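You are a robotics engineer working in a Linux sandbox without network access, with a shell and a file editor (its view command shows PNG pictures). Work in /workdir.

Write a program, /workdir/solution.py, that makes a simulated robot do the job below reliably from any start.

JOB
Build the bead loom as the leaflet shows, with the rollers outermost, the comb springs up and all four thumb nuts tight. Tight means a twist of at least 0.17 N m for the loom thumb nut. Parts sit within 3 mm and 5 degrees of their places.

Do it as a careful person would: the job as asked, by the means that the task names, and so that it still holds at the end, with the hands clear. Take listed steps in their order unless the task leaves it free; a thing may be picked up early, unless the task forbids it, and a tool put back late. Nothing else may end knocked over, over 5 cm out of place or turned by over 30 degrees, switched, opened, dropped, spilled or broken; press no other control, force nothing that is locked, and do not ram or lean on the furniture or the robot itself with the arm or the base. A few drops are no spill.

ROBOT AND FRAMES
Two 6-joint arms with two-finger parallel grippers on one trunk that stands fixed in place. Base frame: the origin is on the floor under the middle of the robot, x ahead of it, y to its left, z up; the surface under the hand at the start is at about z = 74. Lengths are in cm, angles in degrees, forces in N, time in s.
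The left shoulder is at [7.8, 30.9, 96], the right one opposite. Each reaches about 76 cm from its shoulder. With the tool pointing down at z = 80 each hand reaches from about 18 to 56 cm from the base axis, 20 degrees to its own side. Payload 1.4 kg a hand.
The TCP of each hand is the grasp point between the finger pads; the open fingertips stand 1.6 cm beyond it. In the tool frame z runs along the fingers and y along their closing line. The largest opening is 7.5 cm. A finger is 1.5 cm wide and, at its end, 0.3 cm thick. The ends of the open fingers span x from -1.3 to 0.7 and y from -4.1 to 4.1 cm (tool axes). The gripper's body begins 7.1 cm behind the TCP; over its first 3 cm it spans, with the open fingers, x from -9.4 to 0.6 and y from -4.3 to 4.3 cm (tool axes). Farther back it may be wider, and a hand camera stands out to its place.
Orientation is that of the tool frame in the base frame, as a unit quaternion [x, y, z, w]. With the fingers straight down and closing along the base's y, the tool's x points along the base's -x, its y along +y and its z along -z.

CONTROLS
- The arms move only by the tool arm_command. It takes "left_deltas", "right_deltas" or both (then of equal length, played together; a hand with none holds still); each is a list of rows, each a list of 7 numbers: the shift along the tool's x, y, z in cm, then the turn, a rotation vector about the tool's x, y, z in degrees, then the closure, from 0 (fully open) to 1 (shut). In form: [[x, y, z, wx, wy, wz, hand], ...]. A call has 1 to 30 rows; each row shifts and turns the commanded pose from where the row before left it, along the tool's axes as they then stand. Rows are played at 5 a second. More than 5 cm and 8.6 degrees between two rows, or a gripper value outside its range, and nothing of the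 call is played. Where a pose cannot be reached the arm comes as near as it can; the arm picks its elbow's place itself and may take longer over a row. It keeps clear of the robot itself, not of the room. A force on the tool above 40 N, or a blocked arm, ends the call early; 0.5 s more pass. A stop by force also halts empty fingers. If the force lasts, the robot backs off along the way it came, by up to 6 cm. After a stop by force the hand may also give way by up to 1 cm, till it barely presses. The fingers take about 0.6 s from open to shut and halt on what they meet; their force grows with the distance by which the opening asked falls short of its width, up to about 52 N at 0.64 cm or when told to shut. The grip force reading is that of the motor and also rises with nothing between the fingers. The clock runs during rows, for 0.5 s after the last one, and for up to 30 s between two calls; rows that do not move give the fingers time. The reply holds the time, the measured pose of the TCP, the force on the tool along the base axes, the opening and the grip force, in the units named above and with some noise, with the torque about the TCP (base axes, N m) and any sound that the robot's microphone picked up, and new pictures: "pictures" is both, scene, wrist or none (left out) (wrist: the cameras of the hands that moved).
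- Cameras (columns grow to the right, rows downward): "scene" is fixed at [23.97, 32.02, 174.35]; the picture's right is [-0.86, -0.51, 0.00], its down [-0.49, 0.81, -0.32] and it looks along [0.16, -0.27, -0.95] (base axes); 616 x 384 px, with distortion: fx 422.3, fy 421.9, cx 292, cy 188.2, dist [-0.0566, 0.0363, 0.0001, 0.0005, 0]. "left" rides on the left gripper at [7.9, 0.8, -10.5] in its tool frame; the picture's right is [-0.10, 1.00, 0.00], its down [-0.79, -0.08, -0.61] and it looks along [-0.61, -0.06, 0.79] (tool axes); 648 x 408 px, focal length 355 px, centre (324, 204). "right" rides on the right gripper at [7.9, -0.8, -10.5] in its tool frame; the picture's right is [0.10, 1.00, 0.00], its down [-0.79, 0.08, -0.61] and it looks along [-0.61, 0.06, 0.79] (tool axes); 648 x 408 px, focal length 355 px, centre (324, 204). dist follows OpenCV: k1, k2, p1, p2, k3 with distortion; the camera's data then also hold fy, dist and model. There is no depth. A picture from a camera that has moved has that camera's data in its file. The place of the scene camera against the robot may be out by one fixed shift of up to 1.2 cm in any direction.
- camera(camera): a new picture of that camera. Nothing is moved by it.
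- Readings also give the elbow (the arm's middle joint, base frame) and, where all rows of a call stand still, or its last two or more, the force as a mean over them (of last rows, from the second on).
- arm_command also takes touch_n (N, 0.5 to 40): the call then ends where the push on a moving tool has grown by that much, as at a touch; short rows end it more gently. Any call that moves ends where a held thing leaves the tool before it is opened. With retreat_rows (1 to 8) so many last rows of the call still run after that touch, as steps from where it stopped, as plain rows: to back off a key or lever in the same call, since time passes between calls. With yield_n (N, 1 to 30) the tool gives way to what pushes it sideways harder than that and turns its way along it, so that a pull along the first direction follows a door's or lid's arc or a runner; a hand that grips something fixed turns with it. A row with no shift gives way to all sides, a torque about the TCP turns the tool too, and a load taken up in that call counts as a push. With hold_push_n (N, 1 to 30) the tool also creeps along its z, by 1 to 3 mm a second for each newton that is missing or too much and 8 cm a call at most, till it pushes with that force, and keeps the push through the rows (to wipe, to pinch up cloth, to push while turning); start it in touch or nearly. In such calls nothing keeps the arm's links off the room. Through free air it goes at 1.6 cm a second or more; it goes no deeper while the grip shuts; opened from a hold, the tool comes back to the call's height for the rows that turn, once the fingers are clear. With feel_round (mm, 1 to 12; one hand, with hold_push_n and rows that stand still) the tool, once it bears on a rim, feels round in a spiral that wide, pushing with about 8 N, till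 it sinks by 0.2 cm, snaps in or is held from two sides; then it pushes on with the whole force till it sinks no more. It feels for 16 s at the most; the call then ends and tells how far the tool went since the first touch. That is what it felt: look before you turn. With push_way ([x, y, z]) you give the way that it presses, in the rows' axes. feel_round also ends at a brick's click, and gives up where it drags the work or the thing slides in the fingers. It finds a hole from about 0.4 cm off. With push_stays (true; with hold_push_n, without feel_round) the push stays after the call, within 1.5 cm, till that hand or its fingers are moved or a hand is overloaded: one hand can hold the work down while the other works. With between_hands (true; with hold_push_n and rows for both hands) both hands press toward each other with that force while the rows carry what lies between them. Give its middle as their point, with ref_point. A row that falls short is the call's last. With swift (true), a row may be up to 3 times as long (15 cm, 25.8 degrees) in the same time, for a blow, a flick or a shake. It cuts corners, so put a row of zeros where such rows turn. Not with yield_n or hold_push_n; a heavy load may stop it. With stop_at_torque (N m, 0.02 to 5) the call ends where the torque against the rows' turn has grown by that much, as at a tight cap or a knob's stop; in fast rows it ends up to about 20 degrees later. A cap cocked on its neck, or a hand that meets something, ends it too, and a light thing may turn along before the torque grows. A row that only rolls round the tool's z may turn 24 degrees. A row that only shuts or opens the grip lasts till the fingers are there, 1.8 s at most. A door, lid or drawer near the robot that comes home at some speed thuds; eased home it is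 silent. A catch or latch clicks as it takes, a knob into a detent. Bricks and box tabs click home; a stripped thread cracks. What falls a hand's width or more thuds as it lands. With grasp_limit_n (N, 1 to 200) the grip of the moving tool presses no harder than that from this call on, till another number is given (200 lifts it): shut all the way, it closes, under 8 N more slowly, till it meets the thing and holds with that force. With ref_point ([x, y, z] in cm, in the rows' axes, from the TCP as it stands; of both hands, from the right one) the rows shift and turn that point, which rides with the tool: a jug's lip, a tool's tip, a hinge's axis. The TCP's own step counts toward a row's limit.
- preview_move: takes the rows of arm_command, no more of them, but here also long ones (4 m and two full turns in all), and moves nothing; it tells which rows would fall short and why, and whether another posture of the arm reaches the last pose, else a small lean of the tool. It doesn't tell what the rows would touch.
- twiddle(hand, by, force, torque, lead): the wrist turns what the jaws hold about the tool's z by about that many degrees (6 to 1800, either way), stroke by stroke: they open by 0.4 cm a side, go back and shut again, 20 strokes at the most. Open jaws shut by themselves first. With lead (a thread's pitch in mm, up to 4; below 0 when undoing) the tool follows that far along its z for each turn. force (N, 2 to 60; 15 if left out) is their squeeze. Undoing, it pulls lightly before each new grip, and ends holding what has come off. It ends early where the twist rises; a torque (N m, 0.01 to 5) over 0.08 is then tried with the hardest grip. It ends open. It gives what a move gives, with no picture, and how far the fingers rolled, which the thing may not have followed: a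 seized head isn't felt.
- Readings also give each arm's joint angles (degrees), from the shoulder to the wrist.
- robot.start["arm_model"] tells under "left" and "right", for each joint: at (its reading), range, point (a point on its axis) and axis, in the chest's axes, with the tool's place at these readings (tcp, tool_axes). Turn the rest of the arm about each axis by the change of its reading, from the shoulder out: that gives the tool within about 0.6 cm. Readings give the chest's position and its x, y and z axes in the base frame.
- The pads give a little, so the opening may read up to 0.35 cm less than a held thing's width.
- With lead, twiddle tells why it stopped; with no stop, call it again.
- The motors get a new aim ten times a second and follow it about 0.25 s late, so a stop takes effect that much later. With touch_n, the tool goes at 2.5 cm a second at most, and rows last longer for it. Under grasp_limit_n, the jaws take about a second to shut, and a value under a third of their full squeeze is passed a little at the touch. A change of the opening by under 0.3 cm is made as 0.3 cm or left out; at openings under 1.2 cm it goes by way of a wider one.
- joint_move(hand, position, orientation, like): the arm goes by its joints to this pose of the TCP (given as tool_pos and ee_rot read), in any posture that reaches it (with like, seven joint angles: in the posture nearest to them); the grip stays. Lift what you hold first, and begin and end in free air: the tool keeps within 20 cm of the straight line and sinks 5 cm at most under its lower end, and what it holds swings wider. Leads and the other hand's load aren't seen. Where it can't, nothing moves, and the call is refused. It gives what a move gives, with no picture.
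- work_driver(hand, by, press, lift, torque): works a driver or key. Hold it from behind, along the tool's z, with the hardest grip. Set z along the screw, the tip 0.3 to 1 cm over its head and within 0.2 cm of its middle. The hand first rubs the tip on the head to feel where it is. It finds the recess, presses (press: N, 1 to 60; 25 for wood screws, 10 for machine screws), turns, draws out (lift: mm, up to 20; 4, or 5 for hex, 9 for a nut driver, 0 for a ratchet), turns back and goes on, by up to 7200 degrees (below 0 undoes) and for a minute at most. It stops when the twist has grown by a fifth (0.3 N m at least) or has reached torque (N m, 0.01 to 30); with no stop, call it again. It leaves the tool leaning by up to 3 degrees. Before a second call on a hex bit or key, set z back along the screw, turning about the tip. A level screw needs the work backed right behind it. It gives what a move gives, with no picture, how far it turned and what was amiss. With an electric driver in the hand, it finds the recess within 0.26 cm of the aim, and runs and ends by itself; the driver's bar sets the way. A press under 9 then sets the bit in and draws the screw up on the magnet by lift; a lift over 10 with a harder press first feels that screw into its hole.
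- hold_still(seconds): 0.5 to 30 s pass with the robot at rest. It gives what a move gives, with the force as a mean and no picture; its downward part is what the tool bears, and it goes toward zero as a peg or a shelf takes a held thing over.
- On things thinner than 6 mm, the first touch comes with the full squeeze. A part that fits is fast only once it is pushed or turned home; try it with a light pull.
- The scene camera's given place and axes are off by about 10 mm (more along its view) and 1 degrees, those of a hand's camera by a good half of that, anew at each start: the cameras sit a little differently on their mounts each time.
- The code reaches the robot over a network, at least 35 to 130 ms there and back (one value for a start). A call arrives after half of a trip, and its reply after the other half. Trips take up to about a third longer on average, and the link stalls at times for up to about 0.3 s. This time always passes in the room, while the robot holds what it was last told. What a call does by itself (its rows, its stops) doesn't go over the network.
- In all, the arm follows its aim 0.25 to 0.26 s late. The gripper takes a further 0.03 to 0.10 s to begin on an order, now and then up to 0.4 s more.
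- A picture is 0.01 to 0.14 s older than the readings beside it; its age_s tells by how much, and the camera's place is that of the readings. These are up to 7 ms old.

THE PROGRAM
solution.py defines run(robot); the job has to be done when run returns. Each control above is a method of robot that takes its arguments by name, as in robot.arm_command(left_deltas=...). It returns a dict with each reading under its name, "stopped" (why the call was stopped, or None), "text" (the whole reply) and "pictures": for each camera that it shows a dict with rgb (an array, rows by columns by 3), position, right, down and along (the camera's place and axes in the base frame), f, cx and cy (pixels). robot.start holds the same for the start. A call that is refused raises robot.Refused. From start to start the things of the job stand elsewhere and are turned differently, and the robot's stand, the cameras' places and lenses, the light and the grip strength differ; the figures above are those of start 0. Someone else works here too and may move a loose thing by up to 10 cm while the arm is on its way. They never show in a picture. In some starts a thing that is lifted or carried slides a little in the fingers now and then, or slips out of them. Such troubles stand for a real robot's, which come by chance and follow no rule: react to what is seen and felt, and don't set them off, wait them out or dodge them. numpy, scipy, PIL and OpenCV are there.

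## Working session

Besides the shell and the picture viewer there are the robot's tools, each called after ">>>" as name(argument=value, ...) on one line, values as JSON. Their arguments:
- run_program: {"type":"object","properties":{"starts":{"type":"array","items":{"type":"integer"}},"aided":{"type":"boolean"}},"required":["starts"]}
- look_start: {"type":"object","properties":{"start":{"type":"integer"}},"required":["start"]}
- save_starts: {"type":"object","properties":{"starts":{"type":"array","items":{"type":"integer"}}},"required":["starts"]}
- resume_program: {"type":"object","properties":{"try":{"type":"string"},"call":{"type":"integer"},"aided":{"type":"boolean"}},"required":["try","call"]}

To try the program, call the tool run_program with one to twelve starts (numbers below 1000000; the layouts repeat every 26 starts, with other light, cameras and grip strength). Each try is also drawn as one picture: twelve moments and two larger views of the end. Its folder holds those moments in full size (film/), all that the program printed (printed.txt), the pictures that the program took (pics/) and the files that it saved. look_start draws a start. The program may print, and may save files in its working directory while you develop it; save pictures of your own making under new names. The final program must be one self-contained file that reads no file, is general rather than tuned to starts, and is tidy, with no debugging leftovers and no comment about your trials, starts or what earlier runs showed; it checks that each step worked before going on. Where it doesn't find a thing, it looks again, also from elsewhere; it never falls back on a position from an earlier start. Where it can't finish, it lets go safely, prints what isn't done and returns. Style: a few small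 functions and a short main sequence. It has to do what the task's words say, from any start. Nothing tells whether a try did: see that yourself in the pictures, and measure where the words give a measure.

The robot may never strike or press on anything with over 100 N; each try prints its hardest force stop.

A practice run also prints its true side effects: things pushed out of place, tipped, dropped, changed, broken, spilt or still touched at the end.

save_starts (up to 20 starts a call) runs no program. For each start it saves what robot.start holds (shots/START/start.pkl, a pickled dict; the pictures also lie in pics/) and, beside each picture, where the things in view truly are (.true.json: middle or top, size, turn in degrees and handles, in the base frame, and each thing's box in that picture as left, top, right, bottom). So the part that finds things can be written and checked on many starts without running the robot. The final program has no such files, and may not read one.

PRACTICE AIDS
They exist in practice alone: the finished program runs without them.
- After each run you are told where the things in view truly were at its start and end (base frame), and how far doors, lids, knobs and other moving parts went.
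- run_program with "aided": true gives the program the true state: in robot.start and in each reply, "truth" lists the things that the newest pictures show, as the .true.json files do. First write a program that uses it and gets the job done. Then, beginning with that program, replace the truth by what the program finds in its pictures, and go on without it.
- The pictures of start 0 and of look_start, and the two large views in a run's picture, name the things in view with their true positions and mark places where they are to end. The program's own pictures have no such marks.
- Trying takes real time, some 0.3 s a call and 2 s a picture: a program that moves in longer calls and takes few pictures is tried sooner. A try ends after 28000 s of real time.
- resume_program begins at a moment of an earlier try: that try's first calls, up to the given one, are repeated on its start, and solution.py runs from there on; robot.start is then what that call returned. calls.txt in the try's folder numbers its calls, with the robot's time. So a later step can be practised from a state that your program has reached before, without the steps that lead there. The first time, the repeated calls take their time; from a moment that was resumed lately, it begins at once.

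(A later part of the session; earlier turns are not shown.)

```bash
cd /workdir && wc -l src/*.py && cat dev/dryall.sh && cat dev/m10.py && cat dev/build.py && ls runs | tail -20
```

```text
  165 src/a_geometry.py
  128 src/b_parts.py
  246 src/c_vision.py
   85 src/d_hand.py
  356 src/e_arm.py
  230 src/f_plan.py
  336 src/g_bench.py
  384 src/h_skills.py
 1930 total
cd /workdir; (python3 dev/dry.py 0 1 2 3 4 5 6 7 8 9 10 11 12 > /tmp/a.txt 2>&1 &  python3 dev/dry.py 13 14 15 16 17 18 19 20 21 22 23 24 25 > /tmp/b.txt 2>&1; wait); cat /tmp/a.txt /tmp/b.txt | sed 's/(3 known)//; s/(0\.[0-9])//g' | cut -c1-260
def main(robot):
    TROUBLES[1]=16; MAXCALLS[0]=1900
    job(robot)
_gr=get_ready
def get_ready(b):
    r=_gr(b); show(b); checkpoint(b,'ready'); return r
# usage: build.py main.py [state.pkl]  -> solution.py with dev hooks
import sys,glob,base64
s=''.join(open(f).read() for f in sorted(glob.glob('/workdir/src/*.py')))
if len(sys.argv)>1:
    s+='\n'+open('/workdir/dev/hooks.py').read()
    s+='\nSTATE=%s\n'%('pickle.loads(__import__("base64").b64decode(%r))'%base64.b64encode(open(sys.argv[2],'rb').read()) if len(sys.argv)>2 else None)
    s+='\njob=run\n'+open(sys.argv[1]).read()
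    s+='''
def run(robot):
    try: main(Spy(robot))
    except Exception: log(traceback.format_exc())
    pickle.dump(PLAYS,open('plays.pkl','wb')); pickle.dump(MATCHES,open('matches.pkl','wb')); log('END real %.0f cpu %.0f'%(time.time()-T0,time.process_time()))
'''
open('/workdir/solution.py','w').write(s.rstrip()+'\n'); compile(s,'solution.py','exec')

if len(sys.argv)>1:
    import subprocess; r=subprocess.run('mkdir -p /tmp/smoke && cd /tmp/smoke && python3 -c "import runpy; runpy.run_path(\'/workdir/solution.py\')[\'log\'](1)"; python3 -m pyflakes /workdir/solution.py 2>/dev/null | grep undefined',shell=True)
024_start33
024_start35
024_start36
024_start38
024_start40
024_start41
024_start42
024_start45
025_start52
025_start54
025_start57
025_start60
025_start63
025_start65
025_start69
025_start70
025_start72
025_start73
025_start74
025_start75
```

```bash
cd /workdir && (nohup bash dev/dryall.sh > /tmp/dryall.txt 2>&1 &) ; cat src/a_geometry.py src/b_parts.py src/c_vision.py
```

```text
"""Builds the bead loom with two arms, guided by the cameras on the hands.

Lengths are in cm and angles in degrees. A pose is a 4 x 4 matrix, and most
functions also take stacks of poses.
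"""
import contextlib
import functools
import itertools
from dataclasses import dataclass

import cv2
import numpy as np
from numpy.linalg import inv, norm
from scipy.optimize import least_squares
from scipy.spatial import ConvexHull
from scipy.spatial.transform import Rotation

# ---------------------------------------------------------------- poses

X, Y, Z = 0, 1, 2
RANDOM = np.random.default_rng(0)


def twist(step):
    """The pose for a shift and a rotation vector, six numbers in all."""
    step = np.asarray(step, float)
    pose = np.zeros(step.shape[:-1] + (4, 4))
    turns = Rotation.from_rotvec(step[..., 3:].reshape(-1, 3), degrees=True)
    pose[..., :3, :3] = turns.as_matrix().reshape(step.shape[:-1] + (3, 3))
    pose[..., :3, 3] = step[..., :3]
    pose[..., 3, 3] = 1
    return pose


def untwist(pose):
    turns = Rotation.from_matrix(pose[..., :3, :3].reshape(-1, 3, 3)).as_rotvec(degrees=True)
    return np.concatenate([pose[..., :3, 3], turns.reshape(pose.shape[:-2] + (3,))], -1)


def shift(x=0.0, y=0.0, z=0.0):
    x, y, z = np.broadcast_arrays(x, y, z)
    pose = np.tile(np.eye(4), x.shape + (1, 1))
    pose[..., :3, 3] = np.stack([x, y, z], -1)
    return pose


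def turn(axis, degrees):
    angle = np.radians(degrees)
    pose = np.tile(np.eye(4), np.shape(angle) + (1, 1))
    i, j = (axis + 1) % 3, (axis + 2) % 3
    pose[..., i, i] = pose[..., j, j] = np.cos(angle)
    pose[..., j, i], pose[..., i, j] = np.sin(angle), -np.sin(angle)
    return pose


def rotate(pose, vectors):
    return vectors @ np.swapaxes(pose[..., :3, :3], -1, -2)


def carry(pose, points):
    return rotate(pose, points) + pose[..., None, :3, 3]


def spot(pose):
    return pose[..., :3, 3]


def about(frame, motion):
    """A motion given in the axes of a frame, as a motion of the world."""
    return frame @ motion @ inv(frame)


def level(pose, height):
    """The pose set flat at that height."""
    return shift(pose[X, 3], pose[Y, 3], height) @ turn(Z, np.degrees(np.arctan2(pose[Y, X], pose[X, X])))


def angle_between(a, b):
    return np.degrees(np.arccos(np.clip((a * b).sum(-1), -1, 1)))


def unit(vectors):
    return vectors / (norm(vectors, axis=-1, keepdims=True) + 1e-12)


# ---------------------------------------------------------------- shapes

def box(x, y, z):
    """Corners of a box; each extent is a pair of limits or a half width."""
    return np.array(list(itertools.product(*[e if np.ndim(e) else (-e, e) for e in (x, y, z)])), float)


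def circle(radius, z, count=32):
    angle = np.arange(count) * 2 * np.pi / count
    return np.c_[radius * np.cos(angle), radius * np.sin(angle), np.full(count, z)]


def rod(radius, low, high, count=32):
    return np.vstack([circle(radius, low, count), circle(radius, high, count)])


def slab(outline, half):
    """An outline in x and z, drawn out to both sides along y."""
    return np.array([(x, y, z) for x, z in outline for y in (-half, half)], float)


def edge_samples(start, end, normal_a, normal_b, step):
    """Rows of point, direction and the normals of the two faces along an edge."""
    count = max(1, round(norm(end - start) / step))
    points = start + (np.arange(count)[:, None] + 0.5) / count * (end - start)
    return np.c_[points, np.tile(np.r_[unit(end - start), normal_a, normal_b], (count, 1))]


class Shape:
    """A rigid body of convex pieces. Trim has another colour; rims are outlines on faces that look up."""

    def __init__(self, pieces, trim=(), rims=(), step=0.25, bevel=0.0):
        self.pieces, self.rims, self.bevel = [*pieces, *trim], rims, bevel
        self.trim = [Shape([piece], step=5) for piece in trim]
        hulls = [ConvexHull(piece) for piece in self.pieces]
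        planes = [np.unique(hull.equations.round(5) + 0.0, axis=0) for hull in hulls]
        self.planes = np.vstack(planes)
        self.firsts = np.cumsum([0] + [len(p) for p in planes[:-1]])
        self.corners = np.vstack(self.pieces)
        self.centre = (self.corners.min(0) + self.corners.max(0)) / 2
        self.radius = norm(self.corners - self.centre, axis=1).max()
        edges = [self._open_edges(i, hull, step) for i, hull in enumerate(hulls)]
        self.coloured = np.repeat(np.arange(len(edges)) < len(pieces), [len(e) for e in edges])
        for rows in edges[:len(pieces)]:
            rows[:, :3] -= bevel * unit(rows[:, 6:9] + rows[:, 9:])
        up = np.array([0.0, 0.0, 1.0])
        edges += [edge_samples(a, b, up, up, step) for rim in rims for a, b in zip(rim, np.roll(rim, -1, 0))]
        self.edges = np.vstack(edges)
        self.on_rim = np.arange(len(self.edges)) >= len(self.coloured)
        self.coloured = np.r_[self.coloured, np.zeros(self.on_rim.sum(), bool)]
        low, high = np.vstack(pieces).min(0), np.vstack(pieces).max(0)
        cloud = RANDOM.uniform(low, high, (600, 3))
        self.core = cloud[self.distances(cloud)[:, :len(pieces)].min(1) < -0.05][:120]

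    def _open_edges(self, index, hull, step):
        rows = []
        for a, neighbours in enumerate(hull.neighbors):
            for b in neighbours[neighbours > a]:
                if hull.equations[a, :3] @ hull.equations[b, :3] < 0.9999:
                    ends = hull.points[np.intersect1d(hull.simplices[a], hull.simplices[b])]
                    if len(rows) < 4 or RANDOM.uniform() < 1.5 * norm(ends[1] - ends[0]) / step:
                        rows.append(edge_samples(*ends, hull.equations[a, :3], hull.equations[b, :3], step))
        rows = np.vstack(rows)
        others = np.delete(self.distances(rows[:, :3]), index, 1)
        return rows[(others > 0.005).all(1)]

    def distances(self, points):
        """Signed distance, never overstated, from each point to each piece."""
        return np.maximum.reduceat(points @ self.planes[:, :3].T + self.planes[:, 3], self.firsts, -1)

    def hides(self, points, eye, margin):
        """Which points lie behind the body, grown by the margin, as seen from the eye."""
        here = points @ self.planes[:, :3].T + self.planes[:, 3] - margin
        slope = self.planes[:, :3] @ eye + self.planes[:, 3] - margin - here
        cross = -here / np.where(abs(slope) < 1e-9, 1e-9, slope)
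        enters = np.maximum.reduceat(np.where(slope <= -1e-9, cross, 0), self.firsts, 1)
        leaves = np.minimum.reduceat(np.where(slope > -1e-9, cross, 1), self.firsts, 1)
        return (np.maximum(enters, 0) < np.minimum(leaves, 1)).any(1)


# ---------------------------------------------------------------- the kit

TABLE = 74.0
BASE_TOP = 2.2
CHEEK_TOP = 4.95
MORTISES = [(x, y) for x in (4.5, -4.5) for y in (-12.5, 12.5)]

BASE = Shape([box(6.4, 17, (0.28, BASE_TOP))], step=0.5, rims=[
    np.array([(x + a * 0.705, y + b * 2.01, BASE_TOP) for a, b in ((1, 1), (-1, 1), (-1, -1), (1, -1))])
    for x, y in MORTISES])
CHEEK = Shape([
    box(2.0, 0.7, (-1.45, 0)), box(3.4, 0.7, (0, 2.35)), box((-3.4, 1.35), 0.7, (2.35, 3.95)),
    slab([(-3.4, 3.95), (-2.65, 3.95), (-2.65, 4.8), (-2.8, CHEEK_TOP), (-3.4, CHEEK_TOP)], 0.7),
    slab([(-1.35, 3.95), (1.35, 3.95), (1.35, 4.8), (1.2, CHEEK_TOP), (-1.2, CHEEK_TOP), (-1.35, 4.8)], 0.7),
    slab([(3.4, 2.35), (2.65, 2.35), (2.65, 4.8), (2.8, CHEEK_TOP), (3.4, CHEEK_TOP)], 0.7),
], trim=[np.vstack([rod(0.3, CHEEK_TOP, 6.33, 16), circle(0.2, 6.47, 16)])], rims=[circle(0.32, CHEEK_TOP, 10)], bevel=0.025)
ROLLER = Shape([rod(1.2, -3.65, 3.65), rod(0.6, -5.3, 5.3)])
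COMB = Shape([box(5.2, 0.6, (0, 1.0)), box(3.65, 0.6, (-0.6, 0))],
             trim=[carry(shift(z=1.3) @ turn(Y, 90), rod(0.4, -3, 3, 16))], bevel=0.02)
CAP = Shape([box(3.4, 1.15, (0, 0.8)), box(1.1, (0.8, 1.15), (-0.6, 0)), box(1.1, (-1.15, -0.8), (-0.6, 0))],
            rims=[circle(0.36, 0.8, 12)], bevel=0.02)
NUT = Shape([np.vstack([rod(1.13, -0.28, 0.7, 48), rod(1.18, -0.22, 0.64, 48)]), rod(0.7, -0.7, -0.28, 24)],
            rims=[circle(0.32, 0.7, 12)], step=0.12)
RACK = Shape([box(4.2, 11.0, (0, 1.85))], step=0.5)
TRAY = Shape([box(5.2, 10.3, (0, 0.4)), box((3.8, 5.2), 10.3, (0.4, 1.9)), box((-5.2, -3.8), 10.3, (0.4, 1.9))], step=0.5)
RACK_SLOTS = shift(0, np.array([-8.25, -2.75, 2.75, 8.25]), 2.0)
FULL_RACK = Shape(RACK.pieces + [carry(slot, box(3.4, 0.7, (-0.15, CHEEK_TOP - 1))) for slot in RACK_SLOTS], step=0.5)
ROOM = Shape([slab([(21.3, 0), (40, 0), (40, 28), (30, 28)], 21.5)] + [
    carry(turn(Z, side * 45), box((43.6, 60), 60, (0, 80))) for side in (-1, 1)], step=20)


@dataclass
class Grip:
    """Where the pads take a part (y of the frame is their closing line), and how far the tips may reach past."""
    frame: np.ndarray
    width: float
    reaches: tuple
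    cost: float = 0.0


@dataclass(eq=False)
class Kind:
    """A sort of part. `alike` are the turns that leave it as it is, `rests` the ways it lies on a top."""
    name: str
    shape: Shape
    colour: str
    alike: np.ndarray
    rests: list
    grips: list
    seats: list
    entries: tuple          # the heights above its seat at which it has to find its way into the loom,
    drop: float             # the height from which it may be let go,
    within: float = 0.06    # how well it has to be aimed,
    push: float = 8.0       # the force that brings it home,
    proud: float = 0.25     # and how far above its seat it may then stand
    stored: float = 0.0     # how high above the table it lies in its rack or tray
    flip: np.ndarray = None     # a turn after which it looks nearly the same

    def __post_init__(self):
        self.rests = [shift(z=-carry(rest, self.shape.corners)[:, Z].min()) @ rest for rest in self.rests]
        options = [(grip.frame @ turn(Y, angle) @ shift(z=reach - 1.6), grip.width, grip.cost + 0.25 * rank)
                   for grip in self.grips for rank, reach in enumerate(grip.reaches) for angle in np.arange(0, 360, 7.5)]
        self.holds, self.widths, self.costs = map(np.array, zip(*options))

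    def nearest_alike(self, pose, wanted):
        """Of all the poses that leave a part as it lies, the one most like the pose wanted."""
        steps = untwist(inv(pose @ self.alike) @ wanted)
        best = norm(steps[:, 3:], axis=1).argmin()
        return pose @ self.alike[best] @ turn(Z, steps[best, 5] * (len(self.alike) >= len(ROUND)))


def rocks(pose):
    """Whether a part that is let go in this pose will tip into another."""
    return 0.1 < abs(pose[Z, Z]) < 0.99


def on_cheek(x, y):
    """The pose on the base of the cheek in that mortise, its deep slot outermost."""
    return shift(x, y, BASE_TOP) @ turn(Z, np.sign(y) * 90)


LEVEL, HALF_TURN, ACROSS = np.eye(4), turn(Z, [0, 180]), turn(Z, 90)
ON_SIDE, ON_BACK = turn(X, 90), turn(X, 180)
ROUND = turn(Z, np.arange(0, 360, 10))
ROCKING = shift(z=1.25) @ turn(X, 20)       # let go like this, a comb bar rocks upright
CHEEKS = Kind("cheek", CHEEK, "wood", LEVEL[None], [LEVEL, ON_SIDE, turn(X, -90)],
              [Grip(shift(z=3.6) @ way, 1.4, (1.2,)) for way in HALF_TURN]
              + [Grip(shift(z=3.4) @ ACROSS @ way, 6.8, (0.9, 0.4, 0.0), 0.5) for way in HALF_TURN],
              [on_cheek(x, y) for x, y in MORTISES], (1.45,), 0.3, 0.045, 20.0, stored=0.55, flip=HALF_TURN[1])
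ROLLERS = Kind("roller", ROLLER, "blue", np.concatenate([ROUND, ROUND @ ON_BACK]), [turn(Y, 90)],
               [Grip(LEVEL, 2.4, (0.7, 0.45)), Grip(shift(z=2.3), 2.4, (0.55,), 0.8)],
               [shift(0, y, BASE_TOP + 2.95) @ turn(Y, 90) for y in (-14.5, 14.5)], (2.95,), 0.5, stored=0.75)
COMBS = Kind("comb bar", COMB, "red", HALF_TURN, [LEVEL, ON_SIDE],
             [Grip(shift(z=0.4), 1.2, (0.55, 0.3))]
             + [Grip(shift(x, 0, 0.4), 1.2, (0.4,), 0.3 * abs(x)) for x in (-4.2, -1.8, 1.8, 4.2)]
             + [Grip(shift(x, 0, 0.5) @ turn(X, way), 1.0, (0.35, 0.05), 3 * x - 12) for x in (4.5, 4.9) for way in (-90, 90)],
             [shift(0, y, BASE_TOP + 3.95) for y in (-10.5, 10.5)], (1.6, 0.6), 0.33, stored=0.75)
CAPS = Kind("cap", CAP, "black", HALF_TURN, [LEVEL, ON_BACK, ON_SIDE],
            [Grip(shift(z=0.3), 2.3, (0.55, 0.3)), Grip(shift(z=0.45) @ ACROSS, 6.8, (0.3, 0.0, -0.2), 1.5)],
            [on_cheek(x, y) @ shift(z=CHEEK_TOP) for x, y in MORTISES], (1.55,), 0.8, flip=shift(z=0.2) @ ON_BACK)
NUTS = Kind("thumb nut", NUT, "yellow", ROUND, [LEVEL, ON_BACK, ON_SIDE], [Grip(LEVEL, 2.4, (0.4, 0.2, 0.0))],
            [shift(x, y, BASE_TOP + CHEEK_TOP + 1.5) for x, y in MORTISES], (0.8,), 0.8, proud=0.85, flip=ON_BACK)
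KINDS = [CHEEKS, ROLLERS, COMBS, CAPS, NUTS]


@functools.cache
def loom_shape(seats):
    """The base with cheeks in those seats, as one body."""
    cheeks = [[carry(CHEEKS.seats[seat], piece) for piece in CHEEK.pieces] for seat in seats]
    return Shape(BASE.pieces + [piece for cheek in cheeks for piece in cheek[:-1]], [cheek[-1] for cheek in cheeks],
                 [carry(CHEEKS.seats[seat], CHEEK.rims[0]) if seat in seats else rim for seat, rim in enumerate(BASE.rims)], 0.35)


@dataclass(eq=False)
class Part:
    kind: Kind
    pose: np.ndarray
    seat: int = None
    held: np.ndarray = None     # its pose in the tool's frame while a hand has it,
    width: float = None         # and the gap of the fingers on it
    proof: float = np.inf       # how clearly the pictures show which way round it is
    tight: bool = False

    @property
    def body(self):
        return self.kind.shape, self.pose


# ---------------------------------------------------------------- vision

def colour_masks(rgb, mat):
    """Where each colour shows, judged against the colour of the green mat, and that colour."""
    light = np.log(cv2.GaussianBlur(rgb, (0, 0), 0.9) + 4)
    red, blue = light[..., 0] - light[..., 1], light[..., 2] - light[..., 1]
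    green = (red < -0.07) & (blue < -0.08) & (rgb[..., 1] > 40)
    if green.mean() > 0.02:
        mat = np.median(light[green], 0)
    red, blue = red - mat[0] + mat[1], blue - mat[2] + mat[1]
    bright = (light - mat).max(2)
    warmth = blue + 1.35 * red
    return mat, {
        "blue": blue - red > 0.55,
        "red": red + 0.5 * blue > 0.75,
        "yellow": blue < -0.56,
        "glare": rgb[..., :2].min(2) > 215,
        "wood": (red > 0.44) & (warmth < 0.55) & (blue > -0.56),
        "brown": (red > 0.37) & (red < 0.75) & (warmth > 0.55) & (bright < 0.3),
        "grey": (abs(red - 0.19) < 0.11) & (abs(blue - 0.2) < 0.13) & (bright < 0.4),
        "black": (abs(red - 0.19) < 0.11) & (abs(blue - 0.2) < 0.13) & (bright < -0.2),
    }


def sample(image, pixels):
    flat = pixels.reshape(len(pixels), -1, 2).astype(np.float32)
    values = cv2.remap(image, flat[..., 0], flat[..., 1], cv2.INTER_LINEAR, borderMode=cv2.BORDER_REPLICATE)
    return values.reshape(pixels.shape[:-1] + image.shape[2:])


@dataclass
class Match:
    """A body fitted to a picture: how much of it shows, and how well its edges and colour agree."""
    pose: np.ndarray
    seen: int = 0
    edges: float = 0.0
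    colour: float = 0.0
    closeness: float = 0.0
    step: np.ndarray = None
    information: np.ndarray = None

    @property
    def score(self):
        return self.closeness * self.colour * self.seen / (self.seen + 8)

    @property
    def good(self):
        return self.seen >= 12 and self.edges > 0.55 and self.colour > (0.35 if self.edges > 0.8 and self.seen > 50 else 0.6)


class View:
    """A picture from a hand's camera, whose pose is `eye`; `hand` lists the bodies of that hand."""

    def __init__(self, picture, eye, hand, mat):
        rgb = picture["rgb"].astype(np.float32)
        self.eye, self.hand = eye, hand
        self.focal, self.middle = picture["f"], np.array([picture["cx"], picture["cy"]]) - 0.5
        self.size = np.array(rgb.shape[1::-1])
        self.image = np.sqrt(cv2.GaussianBlur(rgb, (0, 0), 0.7) + 4) * 20
        self.mat, self.masks = colour_masks(rgb, mat)
        self.masks["black"] &= ~self.cover(hand, 3)
        self.masks["any wood"] = self.masks["wood"] | self.masks["brown"]
        self._blurred = {}

    def project(self, points):
        local = (points - spot(self.eye)) @ self.eye[:3, :3]
        return local[..., :2] / np.maximum(local[..., 2:], 0.3) * self.focal + self.middle

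    def on_plane(self, pixels, height):
        rays = rotate(self.eye, np.c_[(pixels - self.middle) / self.focal, np.ones(len(pixels))])
        return spot(self.eye) + rays * (height - self.eye[Z, 3]) / np.minimum(rays[:, 2:], -1e-3)

    def cover(self, bodies, margin=0):
        """The pixels that the bodies take up."""
        mask = np.zeros(self.size[::-1], np.uint8)
        for shape, pose in bodies:
            for piece in shape.pieces:
                outline = cv2.convexHull((self.project(carry(pose, piece)) * 8).astype(np.int32))
                cv2.fillConvexPoly(mask, outline, 1, shift=3)
        return cv2.dilate(mask, np.ones((2 * margin + 1,) * 2)) > 0

    def shows(self, points, bodies):
        """Which points lie in the picture and behind none of the bodies."""
        pixels = self.project(points)
        shown = ((pixels > 3) & (pixels < self.size - 4)).all(1) & ((points - spot(self.eye)) @ self.eye[:3, Z] > 3)
        for shape, pose in [*self.hand, *bodies]:
            back = inv(pose)
            shown[shown] = ~shape.hides(carry(back, points[shown]), spot(back @ self.eye), 0.12)
        return shown

    def visible_edges(self, shape, pose, bodies):
        """Indices of the edge samples that show, and which of them lie on the outline."""
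        eye = spot(inv(pose) @ self.eye)
        points, normals = shape.edges[:, :3], shape.edges[:, 6:].reshape(-1, 2, 3)
        facing = (normals * unit(eye - points)[:, None]).sum(2)
        outline = facing[:, 0] * facing[:, 1] < 0
        crease = ((normals[:, 0] * normals[:, 1]).sum(1) < 0.75) | shape.on_rim
        index = np.flatnonzero(outline | (crease & (facing.min(1) > 0.12)))
        index = index[~shape.hides(points[index], eye, -0.02 - shape.bevel)]
        index = index[self.shows(carry(pose, points[index]), bodies)]
        return index, outline[index]

    def edge_pixels(self, edges, pose):
        """Pixels of edge samples and the normals there, pointing out of the body."""
        pixels = self.project(carry(pose, edges[:, :3]))
        along = unit(self.project(carry(pose, edges[:, :3] + 0.01 * edges[:, 3:6])) - pixels)
        outward = self.project(carry(pose, edges[:, :3] + 0.01 * (edges[:, 6:9] + edges[:, 9:]))) - pixels
        normals = along[:, ::-1] * [1, -1]
        return pixels, normals * np.where((normals * outward).sum(1, keepdims=True) < 0, -1, 1)

    def contrasts(self, pixels, normals, reach):
        """Offsets along the normals, the picture's contrast at each, and where that has its peaks."""
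        offsets = np.arange(-reach - 1, reach + 1.1, 0.5)
        line = pixels[:, None] + offsets[:, None] * normals[:, None]
        profile = sum(sample(self.image, line + k * normals[:, None, ::-1] * [1, -1]) for k in (-1.2, 0, 1.2)) / 3
        slope = norm(profile[:, 2:] - profile[:, :-2], axis=2)
        peaks = np.where((slope[:, 1:-1] >= slope[:, :-2]) & (slope[:, 1:-1] > slope[:, 2:]), slope[:, 1:-1], 0)
        return offsets[1:-1], slope, np.pad(peaks, ((0, 0), (1, 1)))

    def nearest_edges(self, pixels, normals, reach):
        """Offset along each normal to the most marked edge near by, and its contrast."""
        offsets, slope, peaks = self.contrasts(pixels, normals, reach)
        best = np.maximum((peaks ** 0.5 * np.exp(-0.5 * (offsets / reach) ** 2)).argmax(1), 1)
        before, peak, after = (slope[np.arange(len(best)), best + k] for k in (-1, 0, 1))
        fine = np.clip(0.25 * (before - after) / np.minimum(before - 2 * peak + after, -1e-6), -0.5, 0.5)
        return offsets[best] + fine, np.where(peaks.max(1) > 0, peak, 0)

    def blurred(self, colour, blur):
        if (colour, blur) not in self._blurred:
            self._blurred[colour, blur] = cv2.GaussianBlur(self.masks[colour].astype(np.float32), (0, 0), blur)
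        return self._blurred[colour, blur]

    def colour_share(self, shape, colour, pose, bodies):
        points = carry(pose, shape.core)
        points = points[self.shows(points, [*bodies, *((trim, pose) for trim in shape.trim)])]
        if not len(points):
            return 0.0
        coloured, glaring = (sample(self.blurred(name, 0.5), self.project(points)) for name in (colour, "glare"))
        return coloured.sum() / max(np.maximum(coloured, 1 - glaring).sum(), 0.15 * len(points))

    def locate(self, shape, colour, guess, spread, bodies=(), axes=None):
        """Finds a body near a guess. The spread is the doubt in shift and turn, along the axes of a pose or the world's."""
        frame = np.eye(4) if axes is None else axes.copy()
        frame[:3, 3] = carry(guess, shape.centre)[0]
        bodies = [(other, pose) for other, pose in bodies if self.may_hide(other, pose, frame, shape.radius)]
        fit = Fit(self, shape, colour, guess, frame, np.array(spread, float), bodies)
        best = fit.refine(np.zeros(6))
        for _ in range(3):
            if best.edges < 0.9 or best.colour < 0.8:
                best = max(best, fit.refine(fit.by_colour()), key=lambda match: match.score)
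        for _ in range(3):
            if best.seen >= 12 and best.colour > 0.5 and best.closeness < 0.85:
                best = max(best, fit.refine(fit.by_edges(best.step), (2, 2, 2)), key=lambda match: match.score)
        return best

    def locate_within(self, shape, colour, guess, spreads, bodies=(), axes=None):
        """Tries ever wider spreads; a wider one has to give a clearly better match."""
        best = Match(guess)
        for spread in spreads:
            if not (best.good and best.edges > 0.85):
                match = self.locate(shape, colour, guess, spread, bodies, axes)
                best = match if match.score > best.score + 0.06 else best
        return best

    def may_hide(self, shape, pose, target, radius):
        ray, away = spot(target) - spot(self.eye), carry(pose, shape.centre)[0] - spot(self.eye)
        return norm(away - ray * np.clip(away @ ray / (ray @ ray), 0, 1)) < shape.radius + radius + 2


@dataclass
class Fit:
    """The search for a body in a view. Its poses are steps from the guess, along the axes of the frame."""
    view: View
    shape: Shape
    colour: str
    guess: np.ndarray
    frame: np.ndarray
    spread: np.ndarray
    bodies: list

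    def pose(self, steps):
        return about(self.frame, twist(steps)) @ self.guess

    def edges(self, step):
        """For the edge samples that show: pixels, normals, shift along these for each step, and which are sure to stand out."""
        index, outline = self.view.visible_edges(self.shape, self.pose(step), self.bodies)
        pixels, normals = self.view.edge_pixels(self.shape.edges[index], self.pose(step))
        moved = self.view.project(carry(self.pose(step + np.eye(6) * 1e-3), self.shape.edges[index, :3]))
        return pixels, normals, ((moved - pixels) * normals).sum(2).T / 1e-3, outline | self.shape.on_rim[index]

    def by_colour(self):
        """The step that lays the outline best on the coloured patch."""
        view, shape, step, width = self.view, self.shape, np.zeros(6), self.spread
        scale = view.focal / norm(spot(self.guess) - spot(view.eye))
        for count in (2500, 800, 400):
            index, outline = view.visible_edges(shape, self.pose(step), self.bodies)
            edges = shape.edges[index[outline & shape.coloured[index]]]
            if len(edges) < 8:
                break
            edges = edges[::1 + len(edges) // 120]
            normals = view.edge_pixels(edges, self.pose(step))[1]
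            blur = np.clip(np.round(0.3 * scale * max(width[:3].max(), 0.01 * shape.radius * width[3:].max())), 1, 12)
            steps = step + RANDOM.normal(size=(count, 6)) * width
            pixels = view.project(carry(self.pose(steps), edges[:, :3]))
            mask = view.blurred(self.colour, blur)
            score = (sample(mask, pixels - blur * normals) - sample(mask, pixels + blur * normals)).mean(1)
            step, width = steps[(score - 0.004 * ((steps / self.spread) ** 2).sum(1)).argmax()], width * 0.35
        return step

    def by_edges(self, start, reach=12):
        """The step near by that lays most edges on edges of the picture, looking farthest where the fit is held least."""
        pixels, normals, slopes, _ = self.edges(start)
        offsets, _, peaks = self.view.contrasts(pixels, normals, reach)
        near = np.exp(-(offsets[:, None] - offsets) ** 2 / 1.2)
        votes = np.pad((np.clip((peaks - 3) / 6, 0, 1)[..., None] * near).max(1), ((0, 0), (1, 1)))
        scatter = np.linalg.cholesky(inv(slopes.T @ slopes / (0.5 * len(slopes)) + np.diag(self.spread ** -2.0))).T
        steps = np.zeros((1, 6))
        for width in (2.5, 0.8, 0.3):
            steps = np.vstack([steps, steps[RANDOM.integers(len(steps), size=1500)] + RANDOM.normal(size=(1500, 6)) @ scatter * width])
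            columns = np.clip(np.rint((steps @ slopes.T - offsets[0]) * 2).astype(int) + 1, 0, len(offsets) + 1)
            score = votes[np.arange(len(slopes)), columns].sum(1) - 0.2 * (((start + steps) / self.spread) ** 2).sum(1)
            steps = steps[np.argsort(-score)[:12]]
        return start + steps[0]

    def refine(self, step, reaches=(4, 3, 2, 2)):
        """Draws the body's edges to the nearest ones in the picture."""
        prior = np.diag(6 / self.spread ** 2)
        for reach in reaches:
            pixels, normals, slopes, sure = self.edges(step)
            if sure.sum() < 8:
                return Match(self.guess)
            offsets, contrast = self.view.nearest_edges(pixels, normals, reach)
            trust = np.clip((contrast - 4) / 12, 0, 1) * np.where(sure, 1, 0.5)
            change = np.zeros(6)
            for _ in range(6):
                misses = offsets - slopes @ change
                weights = trust / (1 + (misses / (reach / 4)) ** 2)
                information = slopes.T @ (weights[:, None] * slopes)
                change = np.linalg.solve(information + prior, slopes.T @ (weights * offsets) - prior @ step)
            step = step + change
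        agree = ((abs(misses) < 1) & (contrast > 6))[sure].mean()
        closeness = (np.exp(-(misses / 0.9) ** 2) * np.clip((contrast - 3) / 4, 0, 1)).mean() - 0.04 * step @ prior @ step / len(sure)
        share = self.view.colour_share(self.shape, self.colour, self.pose(step), self.bodies)
        return Match(self.pose(step), sure.sum(), agree, share, closeness, step, information)
```

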